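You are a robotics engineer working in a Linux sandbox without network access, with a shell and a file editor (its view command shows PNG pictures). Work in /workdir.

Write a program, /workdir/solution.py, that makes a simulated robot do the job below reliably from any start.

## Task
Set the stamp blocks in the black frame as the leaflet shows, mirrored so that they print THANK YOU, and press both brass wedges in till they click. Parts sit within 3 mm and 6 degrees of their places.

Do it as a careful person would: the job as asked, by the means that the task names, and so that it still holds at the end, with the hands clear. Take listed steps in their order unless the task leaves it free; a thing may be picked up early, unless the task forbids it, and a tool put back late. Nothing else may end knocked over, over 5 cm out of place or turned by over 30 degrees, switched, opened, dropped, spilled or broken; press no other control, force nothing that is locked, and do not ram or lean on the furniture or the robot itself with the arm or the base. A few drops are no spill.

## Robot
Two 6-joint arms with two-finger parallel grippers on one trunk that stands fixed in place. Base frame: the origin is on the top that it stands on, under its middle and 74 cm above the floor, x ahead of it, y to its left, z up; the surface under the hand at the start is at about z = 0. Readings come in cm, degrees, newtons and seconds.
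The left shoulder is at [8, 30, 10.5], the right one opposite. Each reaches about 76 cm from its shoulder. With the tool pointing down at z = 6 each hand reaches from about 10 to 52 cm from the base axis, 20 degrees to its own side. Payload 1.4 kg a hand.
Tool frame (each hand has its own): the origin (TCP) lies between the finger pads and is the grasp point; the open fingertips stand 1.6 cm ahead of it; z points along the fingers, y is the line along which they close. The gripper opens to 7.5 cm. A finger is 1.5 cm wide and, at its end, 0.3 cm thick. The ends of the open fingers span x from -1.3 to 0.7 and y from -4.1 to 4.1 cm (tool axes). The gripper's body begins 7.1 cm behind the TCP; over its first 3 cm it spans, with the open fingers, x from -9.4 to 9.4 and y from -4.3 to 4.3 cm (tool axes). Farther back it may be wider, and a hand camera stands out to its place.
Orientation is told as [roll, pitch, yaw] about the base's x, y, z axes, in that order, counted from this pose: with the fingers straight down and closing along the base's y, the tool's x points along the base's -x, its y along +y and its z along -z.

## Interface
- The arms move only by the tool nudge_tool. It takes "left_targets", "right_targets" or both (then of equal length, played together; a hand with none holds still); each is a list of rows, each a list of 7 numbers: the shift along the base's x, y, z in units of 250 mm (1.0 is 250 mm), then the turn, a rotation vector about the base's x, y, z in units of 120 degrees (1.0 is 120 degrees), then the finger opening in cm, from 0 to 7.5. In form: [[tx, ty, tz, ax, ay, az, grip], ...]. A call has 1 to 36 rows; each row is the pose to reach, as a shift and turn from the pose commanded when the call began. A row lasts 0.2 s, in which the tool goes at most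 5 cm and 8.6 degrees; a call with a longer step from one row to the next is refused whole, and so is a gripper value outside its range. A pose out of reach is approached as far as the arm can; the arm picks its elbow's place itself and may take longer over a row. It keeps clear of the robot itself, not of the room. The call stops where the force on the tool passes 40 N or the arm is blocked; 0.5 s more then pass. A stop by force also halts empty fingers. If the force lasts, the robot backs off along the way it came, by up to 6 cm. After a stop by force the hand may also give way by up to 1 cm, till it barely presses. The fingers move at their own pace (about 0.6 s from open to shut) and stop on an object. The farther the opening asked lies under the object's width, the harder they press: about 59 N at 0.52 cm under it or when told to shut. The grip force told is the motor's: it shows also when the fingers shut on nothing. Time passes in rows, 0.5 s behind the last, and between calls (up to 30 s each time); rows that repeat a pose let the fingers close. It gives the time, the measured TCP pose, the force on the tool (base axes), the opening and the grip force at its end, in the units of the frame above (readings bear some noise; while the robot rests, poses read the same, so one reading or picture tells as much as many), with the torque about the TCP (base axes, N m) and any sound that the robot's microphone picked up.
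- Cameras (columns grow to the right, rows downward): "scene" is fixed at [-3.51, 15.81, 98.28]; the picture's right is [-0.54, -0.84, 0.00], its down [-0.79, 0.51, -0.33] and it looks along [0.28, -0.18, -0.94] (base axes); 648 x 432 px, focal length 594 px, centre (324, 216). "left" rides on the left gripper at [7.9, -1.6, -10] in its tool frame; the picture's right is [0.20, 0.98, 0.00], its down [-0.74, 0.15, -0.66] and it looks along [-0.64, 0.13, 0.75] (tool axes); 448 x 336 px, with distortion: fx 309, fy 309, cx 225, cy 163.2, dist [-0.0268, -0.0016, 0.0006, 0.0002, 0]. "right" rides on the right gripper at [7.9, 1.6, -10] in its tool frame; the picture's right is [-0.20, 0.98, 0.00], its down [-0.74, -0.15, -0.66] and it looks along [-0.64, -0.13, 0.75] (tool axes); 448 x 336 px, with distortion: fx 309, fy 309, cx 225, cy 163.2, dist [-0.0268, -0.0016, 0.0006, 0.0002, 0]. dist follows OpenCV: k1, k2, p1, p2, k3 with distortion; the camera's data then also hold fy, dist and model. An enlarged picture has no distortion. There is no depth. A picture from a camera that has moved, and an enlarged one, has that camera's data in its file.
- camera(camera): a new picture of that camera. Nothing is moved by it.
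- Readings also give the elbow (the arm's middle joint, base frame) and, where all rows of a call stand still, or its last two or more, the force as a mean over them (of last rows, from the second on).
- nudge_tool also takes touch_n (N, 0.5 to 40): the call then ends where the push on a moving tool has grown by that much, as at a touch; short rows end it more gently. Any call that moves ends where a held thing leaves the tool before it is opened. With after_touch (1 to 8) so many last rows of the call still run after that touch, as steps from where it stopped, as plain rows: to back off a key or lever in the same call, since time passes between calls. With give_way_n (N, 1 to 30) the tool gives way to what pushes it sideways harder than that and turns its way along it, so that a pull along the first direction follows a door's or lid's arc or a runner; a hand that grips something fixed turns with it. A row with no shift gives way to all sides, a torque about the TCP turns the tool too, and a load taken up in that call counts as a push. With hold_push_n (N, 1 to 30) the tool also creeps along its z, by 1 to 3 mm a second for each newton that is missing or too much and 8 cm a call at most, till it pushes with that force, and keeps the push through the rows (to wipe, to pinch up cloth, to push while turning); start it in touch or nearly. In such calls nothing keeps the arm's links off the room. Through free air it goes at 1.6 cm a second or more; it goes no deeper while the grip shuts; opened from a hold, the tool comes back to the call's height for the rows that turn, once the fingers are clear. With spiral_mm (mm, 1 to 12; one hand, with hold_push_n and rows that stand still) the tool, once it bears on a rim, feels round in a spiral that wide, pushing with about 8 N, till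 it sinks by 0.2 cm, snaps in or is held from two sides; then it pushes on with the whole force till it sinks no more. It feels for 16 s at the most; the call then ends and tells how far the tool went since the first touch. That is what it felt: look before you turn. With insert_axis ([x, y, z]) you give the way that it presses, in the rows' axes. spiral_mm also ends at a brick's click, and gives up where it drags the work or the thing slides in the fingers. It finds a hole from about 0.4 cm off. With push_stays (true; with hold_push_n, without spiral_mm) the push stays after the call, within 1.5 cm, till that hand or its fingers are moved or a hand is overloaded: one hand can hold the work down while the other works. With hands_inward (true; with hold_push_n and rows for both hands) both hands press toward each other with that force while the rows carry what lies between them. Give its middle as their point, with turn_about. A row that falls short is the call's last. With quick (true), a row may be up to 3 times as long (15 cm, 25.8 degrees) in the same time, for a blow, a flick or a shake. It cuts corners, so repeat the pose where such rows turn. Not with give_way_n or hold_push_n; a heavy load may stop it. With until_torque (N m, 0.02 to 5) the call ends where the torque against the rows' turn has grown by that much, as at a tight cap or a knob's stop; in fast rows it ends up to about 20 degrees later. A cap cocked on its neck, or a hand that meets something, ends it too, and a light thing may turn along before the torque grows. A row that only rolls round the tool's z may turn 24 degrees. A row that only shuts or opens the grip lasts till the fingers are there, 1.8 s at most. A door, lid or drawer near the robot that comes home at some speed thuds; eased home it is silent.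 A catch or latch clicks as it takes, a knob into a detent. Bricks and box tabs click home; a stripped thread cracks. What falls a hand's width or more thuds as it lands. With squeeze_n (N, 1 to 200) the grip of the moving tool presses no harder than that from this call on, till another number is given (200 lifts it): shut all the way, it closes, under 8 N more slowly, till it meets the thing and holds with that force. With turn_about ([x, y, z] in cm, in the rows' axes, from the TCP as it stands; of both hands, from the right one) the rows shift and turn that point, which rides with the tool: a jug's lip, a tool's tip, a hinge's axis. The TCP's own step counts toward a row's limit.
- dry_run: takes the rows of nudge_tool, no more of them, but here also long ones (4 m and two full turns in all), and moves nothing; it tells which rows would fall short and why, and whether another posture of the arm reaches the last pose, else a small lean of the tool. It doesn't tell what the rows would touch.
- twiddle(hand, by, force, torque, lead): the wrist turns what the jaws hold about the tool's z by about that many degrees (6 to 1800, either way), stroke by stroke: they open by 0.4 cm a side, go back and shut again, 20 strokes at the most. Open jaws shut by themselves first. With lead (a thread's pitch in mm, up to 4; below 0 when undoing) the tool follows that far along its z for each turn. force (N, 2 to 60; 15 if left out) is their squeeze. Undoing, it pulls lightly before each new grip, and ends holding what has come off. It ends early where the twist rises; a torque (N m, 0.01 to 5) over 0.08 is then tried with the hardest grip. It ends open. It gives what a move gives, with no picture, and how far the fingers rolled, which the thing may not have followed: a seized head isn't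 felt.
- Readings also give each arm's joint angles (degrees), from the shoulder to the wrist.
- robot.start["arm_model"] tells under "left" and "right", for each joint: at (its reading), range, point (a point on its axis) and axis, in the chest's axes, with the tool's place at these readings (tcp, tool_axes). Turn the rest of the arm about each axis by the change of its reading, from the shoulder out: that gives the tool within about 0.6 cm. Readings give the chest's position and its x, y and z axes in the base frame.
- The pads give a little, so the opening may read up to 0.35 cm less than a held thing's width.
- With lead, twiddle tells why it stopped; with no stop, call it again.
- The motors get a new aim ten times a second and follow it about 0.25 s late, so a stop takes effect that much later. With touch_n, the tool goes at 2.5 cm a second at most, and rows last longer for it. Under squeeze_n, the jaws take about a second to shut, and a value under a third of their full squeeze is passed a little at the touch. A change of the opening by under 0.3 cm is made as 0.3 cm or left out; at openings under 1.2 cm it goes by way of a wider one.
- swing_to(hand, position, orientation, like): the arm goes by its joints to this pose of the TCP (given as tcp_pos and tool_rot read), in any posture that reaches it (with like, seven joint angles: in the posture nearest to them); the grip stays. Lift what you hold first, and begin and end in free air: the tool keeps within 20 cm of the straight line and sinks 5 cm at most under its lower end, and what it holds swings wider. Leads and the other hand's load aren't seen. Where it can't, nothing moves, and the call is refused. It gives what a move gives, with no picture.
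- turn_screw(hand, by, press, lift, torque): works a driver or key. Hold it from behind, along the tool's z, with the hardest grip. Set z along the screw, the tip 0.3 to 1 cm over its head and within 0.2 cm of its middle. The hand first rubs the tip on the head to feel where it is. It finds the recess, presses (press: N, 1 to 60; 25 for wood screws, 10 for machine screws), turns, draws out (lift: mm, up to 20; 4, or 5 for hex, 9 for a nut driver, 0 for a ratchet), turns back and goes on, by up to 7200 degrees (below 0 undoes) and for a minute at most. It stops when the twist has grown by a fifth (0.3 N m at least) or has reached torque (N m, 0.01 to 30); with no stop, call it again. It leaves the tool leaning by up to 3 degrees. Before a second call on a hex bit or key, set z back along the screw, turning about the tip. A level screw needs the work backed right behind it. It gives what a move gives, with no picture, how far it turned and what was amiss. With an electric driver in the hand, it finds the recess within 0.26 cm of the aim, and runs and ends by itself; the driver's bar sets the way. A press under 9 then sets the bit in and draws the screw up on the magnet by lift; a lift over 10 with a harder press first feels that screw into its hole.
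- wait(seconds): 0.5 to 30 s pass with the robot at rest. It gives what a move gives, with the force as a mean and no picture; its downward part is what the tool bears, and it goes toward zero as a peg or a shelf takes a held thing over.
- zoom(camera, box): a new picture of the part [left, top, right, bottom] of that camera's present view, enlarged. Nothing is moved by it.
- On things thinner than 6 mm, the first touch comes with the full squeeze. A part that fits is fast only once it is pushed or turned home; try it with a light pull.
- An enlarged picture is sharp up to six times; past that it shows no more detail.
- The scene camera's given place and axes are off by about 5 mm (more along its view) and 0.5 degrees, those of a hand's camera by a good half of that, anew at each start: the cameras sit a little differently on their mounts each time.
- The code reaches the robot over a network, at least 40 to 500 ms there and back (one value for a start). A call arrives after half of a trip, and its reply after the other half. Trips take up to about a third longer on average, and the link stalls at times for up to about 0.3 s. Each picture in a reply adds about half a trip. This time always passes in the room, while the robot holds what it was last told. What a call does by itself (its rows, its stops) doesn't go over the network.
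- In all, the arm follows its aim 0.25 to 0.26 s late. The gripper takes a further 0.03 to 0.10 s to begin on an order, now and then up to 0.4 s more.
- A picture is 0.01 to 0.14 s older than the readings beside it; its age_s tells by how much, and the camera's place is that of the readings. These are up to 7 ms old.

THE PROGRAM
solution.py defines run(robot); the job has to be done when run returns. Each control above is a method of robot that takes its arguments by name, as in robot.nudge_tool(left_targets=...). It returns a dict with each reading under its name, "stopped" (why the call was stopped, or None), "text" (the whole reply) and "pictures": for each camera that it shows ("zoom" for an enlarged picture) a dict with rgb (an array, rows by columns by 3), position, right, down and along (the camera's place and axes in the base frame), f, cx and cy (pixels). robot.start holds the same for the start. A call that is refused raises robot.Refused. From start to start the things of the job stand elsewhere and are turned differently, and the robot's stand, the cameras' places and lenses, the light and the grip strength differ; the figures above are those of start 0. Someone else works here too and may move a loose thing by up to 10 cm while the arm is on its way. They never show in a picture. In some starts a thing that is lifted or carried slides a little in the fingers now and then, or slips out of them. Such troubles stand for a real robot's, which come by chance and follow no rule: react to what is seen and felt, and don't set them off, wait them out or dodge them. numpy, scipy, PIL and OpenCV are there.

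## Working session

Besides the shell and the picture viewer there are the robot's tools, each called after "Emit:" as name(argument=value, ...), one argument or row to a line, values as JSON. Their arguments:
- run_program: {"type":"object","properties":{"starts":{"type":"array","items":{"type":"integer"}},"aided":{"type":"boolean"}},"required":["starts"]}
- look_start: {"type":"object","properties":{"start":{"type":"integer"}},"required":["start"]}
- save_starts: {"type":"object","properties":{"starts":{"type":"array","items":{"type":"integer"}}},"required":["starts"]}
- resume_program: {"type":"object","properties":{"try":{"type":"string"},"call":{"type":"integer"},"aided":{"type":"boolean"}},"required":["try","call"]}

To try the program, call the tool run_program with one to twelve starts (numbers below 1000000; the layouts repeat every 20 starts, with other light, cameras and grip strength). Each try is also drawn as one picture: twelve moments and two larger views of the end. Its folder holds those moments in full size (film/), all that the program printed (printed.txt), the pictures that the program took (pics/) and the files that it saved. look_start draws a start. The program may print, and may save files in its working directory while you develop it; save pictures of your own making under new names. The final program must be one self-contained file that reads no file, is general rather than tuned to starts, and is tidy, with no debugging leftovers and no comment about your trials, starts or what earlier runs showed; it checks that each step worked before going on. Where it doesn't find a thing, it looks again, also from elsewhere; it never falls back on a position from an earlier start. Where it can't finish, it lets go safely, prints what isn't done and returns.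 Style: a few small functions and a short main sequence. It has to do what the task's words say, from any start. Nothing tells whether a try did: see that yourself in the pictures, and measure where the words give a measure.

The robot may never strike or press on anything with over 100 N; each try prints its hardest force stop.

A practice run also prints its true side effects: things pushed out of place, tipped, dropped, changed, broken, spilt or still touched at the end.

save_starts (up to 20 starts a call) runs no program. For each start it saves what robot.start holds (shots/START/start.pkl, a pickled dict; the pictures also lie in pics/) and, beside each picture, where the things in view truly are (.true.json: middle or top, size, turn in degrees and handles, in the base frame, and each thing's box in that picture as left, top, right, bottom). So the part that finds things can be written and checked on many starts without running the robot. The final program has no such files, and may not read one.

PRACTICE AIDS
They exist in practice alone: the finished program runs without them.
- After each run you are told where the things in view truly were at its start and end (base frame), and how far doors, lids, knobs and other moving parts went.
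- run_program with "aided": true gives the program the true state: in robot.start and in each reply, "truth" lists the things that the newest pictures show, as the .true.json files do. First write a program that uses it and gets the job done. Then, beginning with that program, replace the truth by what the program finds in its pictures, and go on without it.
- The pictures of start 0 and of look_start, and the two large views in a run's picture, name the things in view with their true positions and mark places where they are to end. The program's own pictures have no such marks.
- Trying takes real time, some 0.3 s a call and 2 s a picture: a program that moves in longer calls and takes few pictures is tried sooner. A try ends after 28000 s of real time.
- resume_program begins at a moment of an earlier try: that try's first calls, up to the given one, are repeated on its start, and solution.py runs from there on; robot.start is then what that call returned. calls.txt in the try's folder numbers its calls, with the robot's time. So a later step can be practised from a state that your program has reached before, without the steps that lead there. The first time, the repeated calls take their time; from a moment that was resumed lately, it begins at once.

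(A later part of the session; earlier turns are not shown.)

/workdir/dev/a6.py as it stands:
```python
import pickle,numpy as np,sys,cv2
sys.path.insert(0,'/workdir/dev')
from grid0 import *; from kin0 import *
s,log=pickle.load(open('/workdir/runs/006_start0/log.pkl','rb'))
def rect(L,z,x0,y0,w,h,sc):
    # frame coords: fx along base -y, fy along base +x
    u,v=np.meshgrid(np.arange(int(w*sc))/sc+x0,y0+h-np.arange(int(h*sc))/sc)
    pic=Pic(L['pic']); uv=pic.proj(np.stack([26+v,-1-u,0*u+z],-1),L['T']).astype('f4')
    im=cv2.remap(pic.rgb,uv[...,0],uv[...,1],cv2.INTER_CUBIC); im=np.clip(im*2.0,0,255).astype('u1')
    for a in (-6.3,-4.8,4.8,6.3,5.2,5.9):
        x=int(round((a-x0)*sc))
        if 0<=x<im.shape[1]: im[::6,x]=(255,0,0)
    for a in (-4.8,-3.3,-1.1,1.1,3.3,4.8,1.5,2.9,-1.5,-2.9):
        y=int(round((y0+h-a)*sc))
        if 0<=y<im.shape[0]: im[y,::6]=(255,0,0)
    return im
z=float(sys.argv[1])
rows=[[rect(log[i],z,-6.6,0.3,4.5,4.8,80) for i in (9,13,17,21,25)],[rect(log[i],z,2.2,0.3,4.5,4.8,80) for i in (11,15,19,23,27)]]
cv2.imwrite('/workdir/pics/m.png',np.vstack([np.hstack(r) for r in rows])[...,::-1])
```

View /workdir/pics/m.png

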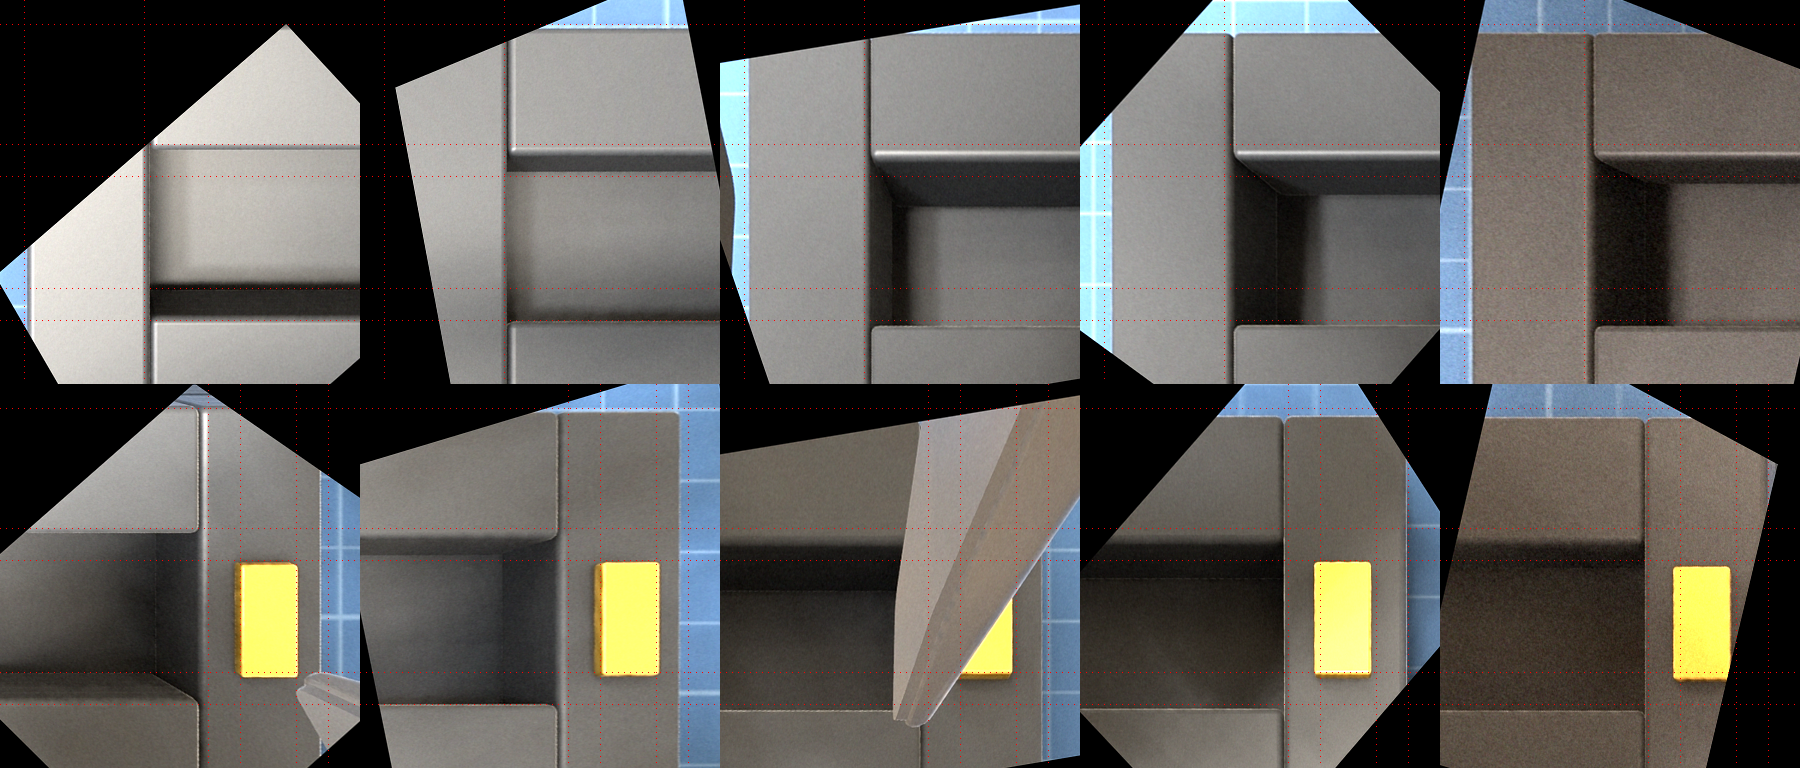

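```bash
cd /workdir; sed -i 's/for a in (-6.3,-4.8,4.8,6.3,5.2,5.9)/for a in (-6.2,-4.7,4.7,6.2,5.1,5.8)/; s/for a in (-4.8,-3.3,-1.1,1.1,3.3,4.8,1.5,2.9,-1.5,-2.9)/for a in (1.0,3.2,4.7,1.4,2.8)/' dev/a6.py; python3 dev/a6.py 2.6
```

```text
(no output)
```

View /workdir/pics/m.png

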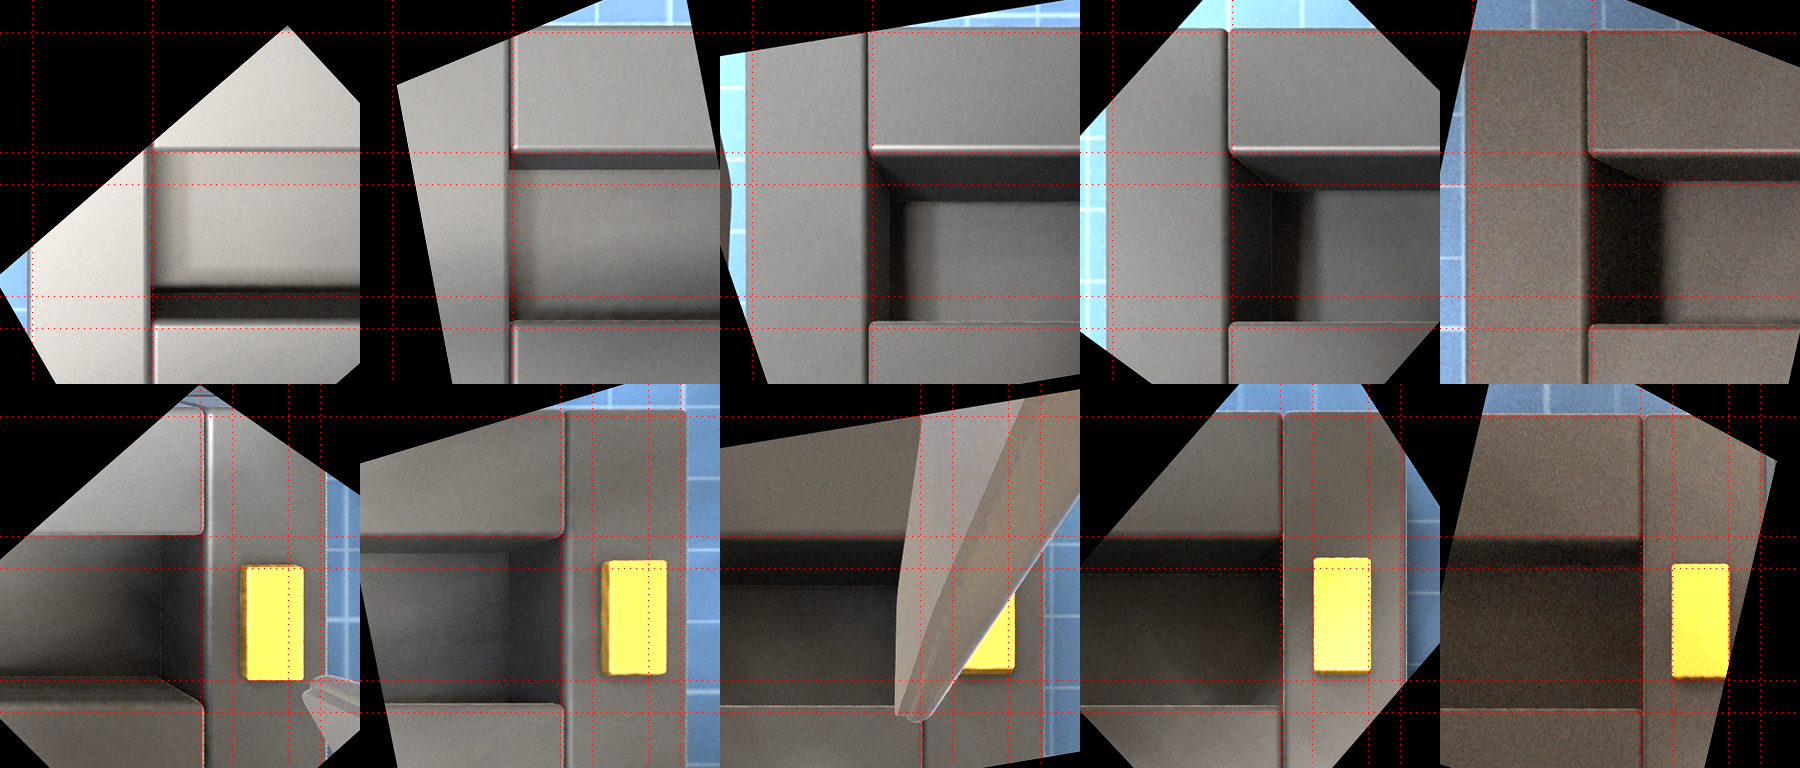

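```bash
cd /workdir
mkdir -p dev/src; cat > dev/src/a_head.py <<'EOF'
"""Sets the stamp blocks and the two wedges in the frame, in the leaflet's order.

The grid on the craft mat tells where a hand's camera truly is, and so calibrates the arms as they
work. Parts are measured by fitting boxes to their edges. A planner finds the grips, with stops on
the mat where a part has to be stood up, turned round or passed to the other hand.
Lengths are in cm, angles in degrees; poses are 4 x 4 matrices, often stacked.
"""
import cv2
import numpy as np
from scipy import ndimage
from scipy.spatial.transform import Rotation

X, Y, Z = np.eye(3)
norm = np.linalg.norm
inv = np.linalg.inv


class Trouble(Exception):
    """A step did not work out."""


# ---------------------------------------------------------------- poses

def pose(place=(0, 0, 0), axes=np.eye(3)):
    place = np.asarray(place, float)
    out = np.zeros(np.broadcast_shapes(place.shape[:-1], axes.shape[:-2]) + (4, 4))
    out[..., :3, :3], out[..., :3, 3], out[..., 3, 3] = axes, place, 1
    return out


def turn(axis, degrees=1.0):
    vectors = np.radians(np.asarray(degrees, float))[..., None] * axis
    return pose(axes=Rotation.from_rotvec(vectors.reshape(-1, 3)).as_matrix().reshape(vectors.shape + (3,)))


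def stepped(frames, step):
    """The poses shifted by step[:3] and turned about their own origin by the vector step[3:]."""
    return pose(frames[..., :3, 3] + step[..., :3], (turn(step[..., 3:]) @ frames)[..., :3, :3])


def between(first, second):
    """The step that leads from the first pose to the second."""
    axes = second[..., :3, :3] @ np.swapaxes(first[..., :3, :3], -1, -2)
    vectors = Rotation.from_matrix(axes.reshape(-1, 3, 3)).as_rotvec(degrees=True)
    return np.concatenate([second[..., :3, 3] - first[..., :3, 3], vectors.reshape(axes.shape[:-1])], -1)


def carried(frames, points):
    return points @ np.swapaxes(frames[..., :3, :3], -1, -2) + frames[..., None, :3, 3]


def unit(vectors):
    return vectors / np.maximum(norm(vectors, axis=-1, keepdims=True), 1e-9)


def lattice(*values):
    return np.stack(np.meshgrid(*values, indexing='ij'), -1).reshape(-1, len(values))


EOF
cat > dev/src/b_kin.py <<'EOF'
# ---------------------------------------------------------------- the arms' build

DOWN = turn(Y, 180)
SHOULDER = np.array([2.0, 0, 10.5])
UPPER_ARM, FOREARM, FOREARM_BEND, WRIST = 26.4, 25.22, 13.76, 7.4
TCP = np.array([4.39, 0, 16.63])
LOWEST = np.array([-140, -88, 2, -88, -88, -118])
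HIGHEST = np.array([140, 118, 175, 88, 88, 118])


def forward(joints):
    """Tool pose and the poses of the six joints, seen from the arm's foot."""
    swing, shoulder, elbow, wrist, roll, spin = np.moveaxis(joints, -1, 0)
    links = [turn(Z, swing)]
    for offset, axis, angle in ((SHOULDER, Y, shoulder), (UPPER_ARM * Z, Y, elbow - FOREARM_BEND),
                                (FOREARM * Z, Y, wrist + FOREARM_BEND - 180), (-WRIST * Z, X, roll), (0 * Z, Z, spin)):
        links.append(links[-1] @ pose(offset) @ turn(axis, angle))
    return links[-1] @ DOWN @ pose(TCP), np.stack(links, -3)


def backward(tool):
    """Joint angles for tool poses seen from the arm's foot; not a number where it is too far."""
    centre = tool[..., :3, 3] - tool[..., :3, :3] @ TCP
    swing = np.degrees(np.arctan2(centre[..., 1], centre[..., 0]))
    axes = turn(Z, -swing) @ tool @ DOWN
    pitch = np.arctan2(axes[..., 0, 2], axes[..., 2, 2])
    out = norm(centre[..., :2], axis=-1) + WRIST * np.sin(pitch) - SHOULDER[0]
    up = centre[..., 2] + WRIST * np.cos(pitch) - SHOULDER[2]
    cosine = (out ** 2 + up ** 2 - UPPER_ARM ** 2 - FOREARM ** 2) / (2 * UPPER_ARM * FOREARM)
    bend = np.arccos(np.where(np.abs(cosine) < 1, cosine, np.nan))
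    shoulder = np.arctan2(out, up) - np.arctan2(FOREARM * np.sin(bend), UPPER_ARM + FOREARM * np.cos(bend))
    shoulder, elbow = np.degrees(shoulder), np.degrees(bend) + FOREARM_BEND
    roll = np.degrees(np.arcsin(np.clip(-axes[..., 1, 2], -1, 1)))
    spin = np.degrees(np.arctan2(axes[..., 1, 0], axes[..., 1, 1]))
    return np.stack([swing, shoulder, elbow, np.degrees(pitch) + 180 - shoulder - elbow, roll, spin], -1)


def joint_room(joints):
    """Degrees left to the nearest end of a joint's range."""
    return np.nan_to_num(np.minimum(joints - LOWEST, HIGHEST - joints).min(-1), nan=-90)


class Calibration:
    """A Kalman filter for what parts an arm's readings from the truth.

    Its state has six numbers each for: the foot's pose, the camera's mount, and per joint the
    offset, the sag under the hand's weight, the play taken up by that weight, the play taken up
    by the last move, and a rest that is forgotten as the joint moves on.
    """
    MEAN = np.array([[0, 0, 0, 0, -.7, 0], [0] * 6, [0] * 6, [0, .01, .01, .035, .035, 0],
                     [0, 0, 0, .1, .1, .3], [0] * 6, [0] * 6], float)
    SPREAD = np.array([[2, 2, .5, .5, .6, .5], [.25] * 6, [.8, .5, .6, 2.5, 2.5, 3.5], [0, .01, .01, .015, .02, 0],
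                       [0, 0, 0, .08, .08, .25], [.08, .05, .05, .05, .1, .2], [.07, .05, .07, .1, .1, .15]])

    def __init__(self, foot, mount):
        self.foot, self.mount = foot, mount
        self.state = self.MEAN.copy()
        self.covariance = np.diag(self.SPREAD.ravel() ** 2)
        self.joints, self.heading = np.zeros(6), np.zeros(6)

    def heading_for(self, joints):
        return np.clip(self.heading + (joints - self.joints) / .4, -1, 1)

    def moved(self, joints):
        keep = np.ones((7, 6))
        keep[6] = np.exp(-np.abs(joints - self.joints) / 25 - norm(joints - self.joints) / 100)
        self.state *= keep
        self.covariance = self.covariance * np.outer(keep, keep) + np.diag(((1 - keep ** 2) * self.SPREAD ** 2).ravel())
        self.joints, self.heading = joints, self.heading_for(joints)

    def errors(self, joints, state):
        tool, links = forward(joints)
        weight = carried(tool, np.array([[-3.8, 0, -11]]))
        axes = (links[..., :3, :3] @ np.array([Z, Y, Y, Y, X, Z])[..., None])[..., 0]
        lever = -np.cross(axes, weight - links[..., :3, 3])[..., 2]
        terms = np.stack(np.broadcast_arrays(1.0, lever, np.tanh(lever / .2), self.heading_for(joints), 1.0), -2)
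        return (state[..., 2:, :] * terms).sum(-2)

    def tool(self, joints, state=None):
        """Where the tool truly is at these joint readings."""
        state = self.state if state is None else state
        return stepped(self.foot, state[..., 0, :]) @ forward(joints + self.errors(joints, state))[0]

    def camera(self, joints, state=None):
        state = self.state if state is None else state
        return self.tool(joints, state) @ stepped(self.mount, state[..., 1, :])

    def joints_for(self, tool, rough=False):
        """The joint readings at which the tool truly has these poses."""
        joints = backward(inv(stepped(self.foot, self.state[0])) @ tool)
        near = joints - self.state[2]
        return near if rough else joints - self.errors(np.nan_to_num(near), self.state)

    def slopes(self, state):
        camera = self.camera(self.joints, state)
        nudged = self.camera(self.joints, state + 1e-4 * np.eye(42).reshape(42, 7, 6))
        return camera, between(camera, nudged).T / 1e-4

    def doubt(self):
        """Covariance of the camera's pose."""
        slopes = self.slopes(self.state)[1]
        return slopes @ self.covariance @ slopes.T

    def learn(self, seen, noise):
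        """Takes in a measured camera pose, unless it is too far from the expected one."""
        state = self.state
        for _ in range(3):
            camera, slopes = self.slopes(state)
            surprise = between(camera, seen) + slopes @ (state - self.state).ravel()
            weights = inv(slopes @ self.covariance @ slopes.T + noise)
            gain = self.covariance @ slopes.T @ weights
            state = self.state + (gain @ surprise).reshape(7, 6)
        if surprise @ weights @ surprise > 80:
            return False
        self.state, self.covariance = state, self.covariance - gain @ slopes @ self.covariance
        return True


EOF
cat > dev/build.py <<'EOF'
import glob,sys
s=''.join(open(f).read() for f in sorted(glob.glob('/workdir/dev/src/*.py'))).rstrip()+'\n'
open('/workdir/dev/sol.py','w').write(s)
if len(sys.argv)>1: open('/workdir/solution.py','w').write(s+(open(sys.argv[1]).read() if sys.argv[1]!='final' else ''))
EOF
cat > dev/a7.py <<'EOF'
import sys,pickle; sys.path.insert(0,'/workdir/dev')
from sol import *
import kin0
np.set_printoptions(precision=2,suppress=True,linewidth=200)
D=pickle.load(open('/workdir/dev/cal.pkl','rb'))
def go(show=False,noise=np.diag([.03]*3+[.08]*3)**2):
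  E=[];S=[];chi=[]
  for st,(start,res) in D.items():
    for hand,sg in (('left',1),('right',-1)):
        rs=[r for r in res if r['hand']==hand and r['info']['frac']>.7]
        mount=np.mean([inv(r['tool'])@r['read'] for r in rs],0); mount=pose(mount[:3,3],Rotation.from_matrix(mount[:3,:3]).as_matrix())
        C=Calibration(pose([6,30*sg,0]),mount); e=[]
        for r in rs:
            q=backward(inv(C.foot)@r['read']@inv(mount)); C.moved(q)
            d=between(C.camera(q),r['T']); tip=between(C.camera(q)@inv(mount),r['T']@inv(mount)); e.append([norm(d[:3]),norm(d[3:]),norm(tip[:3])]); chi.append(d@inv(C.doubt()+noise)@d)
            if not C.learn(r['T'],noise) and show: print('rej',st,hand,r['i'],d,r['info']['margin'])
        E.append(e[:24]); S.append(C.state)
        if show and st==0: print(q,r['q'],between(C.tool(C.joints_for(r['tool'])),r['tool']),mount[:3,3],np.sqrt(np.diag(C.covariance))[6:12])
  E=np.array(E)
  if show:
    print('pos',np.median(E[...,0],0)); print('rot',np.median(E[...,1],0)); print('tip',np.median(E[...,2],0)); print('chi',np.median(chi),np.percentile(chi,95))
    print(np.round(np.mean(S,0)*100,1)); print(np.round(np.std(S,0)*100,1))
  return np.median(E[:,6:],(0,1)),np.percentile(E[:,6:],90,(0,1))
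if __name__=='__main__': print(go(True))
EOF
python3 dev/build.py; python3 dev/a7.py
```

```text
[-57.54  18.79  75.21  68.09   2.7   10.58] [57.4 18.8 75.2 68.1 92.7 10.4] [ 0.   -0.    0.01 -0.01 -0.01  0.  ] [  7.85  -1.68 -10.04] [0.01 0.05 0.05 0.03 0.04 0.24]
[ 71.91  11.08  94.75  60.11 -10.28  24.56] [ 71.9  11.3  94.5  60.2 100.3 -24.5] [ 0.01  0.01 -0.    0.02 -0.01 -0.01] [ 7.89  1.61 -9.99] [0.01 0.05 0.05 0.03 0.03 0.24]
rej 4 left 24 [-0.01  0.99 -0.07 -0.04  0.08 -0.02] 0.11148377045239172
rej 6 left 4 [-0.05  0.98  0.01 -0.07 -0.12 -0.14] 0.01802301091910774
rej 6 right 30 [ 0.65  1.55  0.28  0.38 -0.03 -0.07] 0.31073389227797005
rej 6 right 31 [ 0.41  1.54  0.25  0.34 -0.31 -0.13] 0.366560082982038
rej 6 right 33 [ 1.01  0.06  0.03  0.08 -0.36 -0.49] 0.1384567901234568
rej 6 right 34 [ 0.32  1.37  0.39  0.25 -0.25 -0.12] 0.24377884889157903
rej 6 right 35 [ 1.03  1.23  0.69  0.11 -0.28 -0.19] 0.28792502366027833
rej 6 right 37 [ 1.18  0.75  0.21 -0.07 -0.38 -0.17] 0.2125113239158231
rej 6 right 38 [ 1.1   1.18  0.31  0.15 -0.16 -0.04] 0.3178336857839259
rej 6 right 39 [ 1.01  1.01 -0.05  0.22 -0.25 -0.13] 0.33796883237721254
rej 6 right 40 [ 0.99  0.04  0.01 -0.12 -0.08 -0.37] 0.3701523562617088
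rej 6 right 45 [ 0.81  0.9   0.48 -0.1   0.13 -0.33] 0.2502134960607573
rej 6 right 46 [ 0.76  0.06  0.22 -0.07  0.07  0.04] 0.23163646253680914
rej 6 right 48 [ 0.61  0.06  0.12 -0.38  0.21 -0.36] 0.402017474785554
rej 6 right 51 [ 0.58  0.65  0.42 -0.72  0.34 -0.23] 0.04661475121554448
rej 11 left 17 [-0.87 -0.03  0.13  0.2   0.64 -0.09] 0.0559414510296144
rej 11 right 51 [-0.12 -0.65  0.45  0.66  1.81  1.45] 0.1886800290795987
pos [0.99 0.25 0.21 0.12 0.13 0.1  0.11 0.09 0.08 0.13 0.09 0.1  0.09 0.07 0.06 0.09 0.07 0.1  0.05 0.09 0.08 0.1  0.06 0.08]
rot [3.09 0.54 0.44 0.28 0.31 0.27 0.22 0.22 0.18 0.31 0.18 0.17 0.23 0.18 0.15 0.2  0.21 0.25 0.13 0.17 0.12 0.17 0.16 0.2 ]
tip [0.86 0.26 0.18 0.11 0.13 0.09 0.08 0.09 0.08 0.1  0.08 0.08 0.06 0.08 0.05 0.08 0.06 0.07 0.05 0.08 0.07 0.09 0.05 0.05]
chi 3.672199614528778 116.78430994003563
[[ 18.6  -2.3 -31.3 -12.5 -91.4  -2.5]
 [  6.4  11.1  -8.6  -9.5  -2.4  -2.2]
 [ -7.    3.1 -23.2  26.   35.8  -2.5]
 [  0.    1.2   0.6   2.9   3.7   0. ]
 [  0.    0.    0.    5.4   7.1   3.8]
 [ -9.6  -2.3  -0.6  -1.4  -3.7  -2.4]
 [  0.4   0.3  -1.2   1.7   0.6  -0.4]]
[[ 89.1  29.9  17.2  21.   39.5  13.9]
 [ 16.1  21.8  21.8  15.4  19.6   4.4]
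 [ 38.3  47.6  33.4 193.  182.8 279.5]
 [  0.    0.4   0.4   0.6   0.9   0. ]
 [  0.    0.    0.    5.4   3.    5.3]
 [  3.8   1.6   1.6   1.4   3.3   2.4]
 [  4.1   1.5   2.6   5.2   5.9   7.7]]
(array([0.09, 0.19, 0.07]), array([0.21, 0.36, 0.16]))
```

```bash
cd /workdir; ls -la . dev dev/src runs; cat dev/build.py; cat dev/src/a_head.py dev/src/b_kin.py
```

```text
.:
total 36
drwxr-xr-x  7 agent agent 4096 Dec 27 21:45 .
drwxr-xr-x 22 root  root  4096 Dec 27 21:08 ..
drwxr-xr-x  4 agent agent 4096 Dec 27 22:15 dev
drwxr-xr-x  2 agent agent 4096 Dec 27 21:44 pics
drwxr-xr-x 15 agent agent 4096 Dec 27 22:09 runs
drwxr-xr-x 22 agent agent 4096 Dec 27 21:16 shots
-rw-r--r--  1 agent agent 2042 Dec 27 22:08 solution.py
drwxr-xr-x  3 agent agent 4096 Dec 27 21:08 start0

dev:
total 448
drwxr-xr-x 4 agent agent   4096 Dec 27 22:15 .
drwxr-xr-x 7 agent agent   4096 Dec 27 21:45 ..
drwxr-xr-x 2 agent agent   4096 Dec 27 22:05 __pycache__
-rw-r--r-- 1 agent agent    624 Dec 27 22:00 a1.py
-rw-r--r-- 1 agent agent   1364 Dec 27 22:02 a2.py
-rw-r--r-- 1 agent agent   3199 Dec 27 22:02 a3.py
-rw-r--r-- 1 agent agent    446 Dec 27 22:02 a4.py
-rw-r--r-- 1 agent agent   1157 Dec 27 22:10 a5.py
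-rw-r--r-- 1 agent agent   1014 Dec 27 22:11 a6.py
-rw-r--r-- 1 agent agent   1544 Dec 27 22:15 a7.py
-rw-r--r-- 1 agent agent    270 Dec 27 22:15 build.py
-rw-r--r-- 1 agent agent 381781 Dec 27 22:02 cal.pkl
-rw-r--r-- 1 agent agent   4369 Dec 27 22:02 grid0.py
-rw-r--r-- 1 agent agent   1840 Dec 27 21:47 kin0.py
-rw-r--r-- 1 agent agent    527 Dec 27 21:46 mont.py
-rw-r--r-- 1 agent agent   8027 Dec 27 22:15 sol.py
drwxr-xr-x 2 agent agent   4096 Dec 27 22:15 src

dev/src:
total 20
drwxr-xr-x 2 agent agent 4096 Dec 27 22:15 .
drwxr-xr-x 4 agent agent 4096 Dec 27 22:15 ..
-rw-r--r-- 1 agent agent 2121 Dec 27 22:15 a_head.py
-rw-r--r-- 1 agent agent 5908 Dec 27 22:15 b_kin.py

runs:
total 60
drwxr-xr-x 15 agent agent 4096 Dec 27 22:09 .
drwxr-xr-x  7 agent agent 4096 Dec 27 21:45 ..
drwxr-xr-x  3 agent agent 4096 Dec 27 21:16 002_start1
drwxr-xr-x  4 agent agent 4096 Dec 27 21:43 003_start0
drwxr-xr-x  4 agent agent 4096 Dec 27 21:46 004_start0
drwxr-xr-x  4 agent agent 4096 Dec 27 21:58 005_start0
drwxr-xr-x  4 agent agent 4096 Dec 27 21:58 005_start1
drwxr-xr-x  4 agent agent 4096 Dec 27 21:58 005_start11
drwxr-xr-x  4 agent agent 4096 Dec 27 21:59 005_start2
drwxr-xr-x  4 agent agent 4096 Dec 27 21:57 005_start4
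drwxr-xr-x  4 agent agent 4096 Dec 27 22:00 005_start6
drwxr-xr-x  4 agent agent 4096 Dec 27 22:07 006_start0
drwxr-xr-x  4 agent agent 4096 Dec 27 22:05 006_start13
drwxr-xr-x  4 agent agent 4096 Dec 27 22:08 006_start3
drwxr-xr-x  4 agent agent 4096 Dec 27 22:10 007_start13
import glob,sys
s=''.join(open(f).read() for f in sorted(glob.glob('/workdir/dev/src/*.py'))).rstrip()+'\n'
open('/workdir/dev/sol.py','w').write(s)
if len(sys.argv)>1: open('/workdir/solution.py','w').write(s+(open(sys.argv[1]).read() if sys.argv[1]!='final' else ''))
"""Sets the stamp blocks and the two wedges in the frame, in the leaflet's order.

The grid on the craft mat tells where a hand's camera truly is, and so calibrates the arms as they
work. Parts are measured by fitting boxes to their edges. A planner finds the grips, with stops on
the mat where a part has to be stood up, turned round or passed to the other hand.
Lengths are in cm, angles in degrees; poses are 4 x 4 matrices, often stacked.
"""
import cv2
import numpy as np
from scipy import ndimage
from scipy.spatial.transform import Rotation

X, Y, Z = np.eye(3)
norm = np.linalg.norm
inv = np.linalg.inv


class Trouble(Exception):
    """A step did not work out."""


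# ---------------------------------------------------------------- poses

def pose(place=(0, 0, 0), axes=np.eye(3)):
    place = np.asarray(place, float)
    out = np.zeros(np.broadcast_shapes(place.shape[:-1], axes.shape[:-2]) + (4, 4))
    out[..., :3, :3], out[..., :3, 3], out[..., 3, 3] = axes, place, 1
    return out


def turn(axis, degrees=1.0):
    vectors = np.radians(np.asarray(degrees, float))[..., None] * axis
    return pose(axes=Rotation.from_rotvec(vectors.reshape(-1, 3)).as_matrix().reshape(vectors.shape + (3,)))


def stepped(frames, step):
    """The poses shifted by step[:3] and turned about their own origin by the vector step[3:]."""
    return pose(frames[..., :3, 3] + step[..., :3], (turn(step[..., 3:]) @ frames)[..., :3, :3])


def between(first, second):
    """The step that leads from the first pose to the second."""
    axes = second[..., :3, :3] @ np.swapaxes(first[..., :3, :3], -1, -2)
    vectors = Rotation.from_matrix(axes.reshape(-1, 3, 3)).as_rotvec(degrees=True)
    return np.concatenate([second[..., :3, 3] - first[..., :3, 3], vectors.reshape(axes.shape[:-1])], -1)


def carried(frames, points):
    return points @ np.swapaxes(frames[..., :3, :3], -1, -2) + frames[..., None, :3, 3]


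def unit(vectors):
    return vectors / np.maximum(norm(vectors, axis=-1, keepdims=True), 1e-9)


def lattice(*values):
    return np.stack(np.meshgrid(*values, indexing='ij'), -1).reshape(-1, len(values))


# ---------------------------------------------------------------- the arms' build

DOWN = turn(Y, 180)
SHOULDER = np.array([2.0, 0, 10.5])
UPPER_ARM, FOREARM, FOREARM_BEND, WRIST = 26.4, 25.22, 13.76, 7.4
TCP = np.array([4.39, 0, 16.63])
LOWEST = np.array([-140, -88, 2, -88, -88, -118])
HIGHEST = np.array([140, 118, 175, 88, 88, 118])


def forward(joints):
    """Tool pose and the poses of the six joints, seen from the arm's foot."""
    swing, shoulder, elbow, wrist, roll, spin = np.moveaxis(joints, -1, 0)
    links = [turn(Z, swing)]
    for offset, axis, angle in ((SHOULDER, Y, shoulder), (UPPER_ARM * Z, Y, elbow - FOREARM_BEND),
                                (FOREARM * Z, Y, wrist + FOREARM_BEND - 180), (-WRIST * Z, X, roll), (0 * Z, Z, spin)):
        links.append(links[-1] @ pose(offset) @ turn(axis, angle))
    return links[-1] @ DOWN @ pose(TCP), np.stack(links, -3)


def backward(tool):
    """Joint angles for tool poses seen from the arm's foot; not a number where it is too far."""
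    centre = tool[..., :3, 3] - tool[..., :3, :3] @ TCP
    swing = np.degrees(np.arctan2(centre[..., 1], centre[..., 0]))
    axes = turn(Z, -swing) @ tool @ DOWN
    pitch = np.arctan2(axes[..., 0, 2], axes[..., 2, 2])
    out = norm(centre[..., :2], axis=-1) + WRIST * np.sin(pitch) - SHOULDER[0]
    up = centre[..., 2] + WRIST * np.cos(pitch) - SHOULDER[2]
    cosine = (out ** 2 + up ** 2 - UPPER_ARM ** 2 - FOREARM ** 2) / (2 * UPPER_ARM * FOREARM)
    bend = np.arccos(np.where(np.abs(cosine) < 1, cosine, np.nan))
    shoulder = np.arctan2(out, up) - np.arctan2(FOREARM * np.sin(bend), UPPER_ARM + FOREARM * np.cos(bend))
    shoulder, elbow = np.degrees(shoulder), np.degrees(bend) + FOREARM_BEND
    roll = np.degrees(np.arcsin(np.clip(-axes[..., 1, 2], -1, 1)))
    spin = np.degrees(np.arctan2(axes[..., 1, 0], axes[..., 1, 1]))
    return np.stack([swing, shoulder, elbow, np.degrees(pitch) + 180 - shoulder - elbow, roll, spin], -1)


def joint_room(joints):
    """Degrees left to the nearest end of a joint's range."""
    return np.nan_to_num(np.minimum(joints - LOWEST, HIGHEST - joints).min(-1), nan=-90)


class Calibration:
    """A Kalman filter for what parts an arm's readings from the truth.

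    Its state has six numbers each for: the foot's pose, the camera's mount, and per joint the
    offset, the sag under the hand's weight, the play taken up by that weight, the play taken up
    by the last move, and a rest that is forgotten as the joint moves on.
    """
    MEAN = np.array([[0, 0, 0, 0, -.7, 0], [0] * 6, [0] * 6, [0, .01, .01, .035, .035, 0],
                     [0, 0, 0, .1, .1, .3], [0] * 6, [0] * 6], float)
    SPREAD = np.array([[2, 2, .5, .5, .6, .5], [.25] * 6, [.8, .5, .6, 2.5, 2.5, 3.5], [0, .01, .01, .015, .02, 0],
                       [0, 0, 0, .08, .08, .25], [.08, .05, .05, .05, .1, .2], [.07, .05, .07, .1, .1, .15]])

    def __init__(self, foot, mount):
        self.foot, self.mount = foot, mount
        self.state = self.MEAN.copy()
        self.covariance = np.diag(self.SPREAD.ravel() ** 2)
        self.joints, self.heading = np.zeros(6), np.zeros(6)

    def heading_for(self, joints):
        return np.clip(self.heading + (joints - self.joints) / .4, -1, 1)

    def moved(self, joints):
        keep = np.ones((7, 6))
        keep[6] = np.exp(-np.abs(joints - self.joints) / 25 - norm(joints - self.joints) / 100)
        self.state *= keep
        self.covariance = self.covariance * np.outer(keep, keep) + np.diag(((1 - keep ** 2) * self.SPREAD ** 2).ravel())
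        self.joints, self.heading = joints, self.heading_for(joints)

    def errors(self, joints, state):
        tool, links = forward(joints)
        weight = carried(tool, np.array([[-3.8, 0, -11]]))
        axes = (links[..., :3, :3] @ np.array([Z, Y, Y, Y, X, Z])[..., None])[..., 0]
        lever = -np.cross(axes, weight - links[..., :3, 3])[..., 2]
        terms = np.stack(np.broadcast_arrays(1.0, lever, np.tanh(lever / .2), self.heading_for(joints), 1.0), -2)
        return (state[..., 2:, :] * terms).sum(-2)

    def tool(self, joints, state=None):
        """Where the tool truly is at these joint readings."""
        state = self.state if state is None else state
        return stepped(self.foot, state[..., 0, :]) @ forward(joints + self.errors(joints, state))[0]

    def camera(self, joints, state=None):
        state = self.state if state is None else state
        return self.tool(joints, state) @ stepped(self.mount, state[..., 1, :])

    def joints_for(self, tool, rough=False):
        """The joint readings at which the tool truly has these poses."""
        joints = backward(inv(stepped(self.foot, self.state[0])) @ tool)
        near = joints - self.state[2]
        return near if rough else joints - self.errors(np.nan_to_num(near), self.state)

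    def slopes(self, state):
        camera = self.camera(self.joints, state)
        nudged = self.camera(self.joints, state + 1e-4 * np.eye(42).reshape(42, 7, 6))
        return camera, between(camera, nudged).T / 1e-4

    def doubt(self):
        """Covariance of the camera's pose."""
        slopes = self.slopes(self.state)[1]
        return slopes @ self.covariance @ slopes.T

    def learn(self, seen, noise):
        """Takes in a measured camera pose, unless it is too far from the expected one."""
        state = self.state
        for _ in range(3):
            camera, slopes = self.slopes(state)
            surprise = between(camera, seen) + slopes @ (state - self.state).ravel()
            weights = inv(slopes @ self.covariance @ slopes.T + noise)
            gain = self.covariance @ slopes.T @ weights
            state = self.state + (gain @ surprise).reshape(7, 6)
        if surprise @ weights @ surprise > 80:
            return False
        self.state, self.covariance = state, self.covariance - gain @ slopes @ self.covariance
        return True
```

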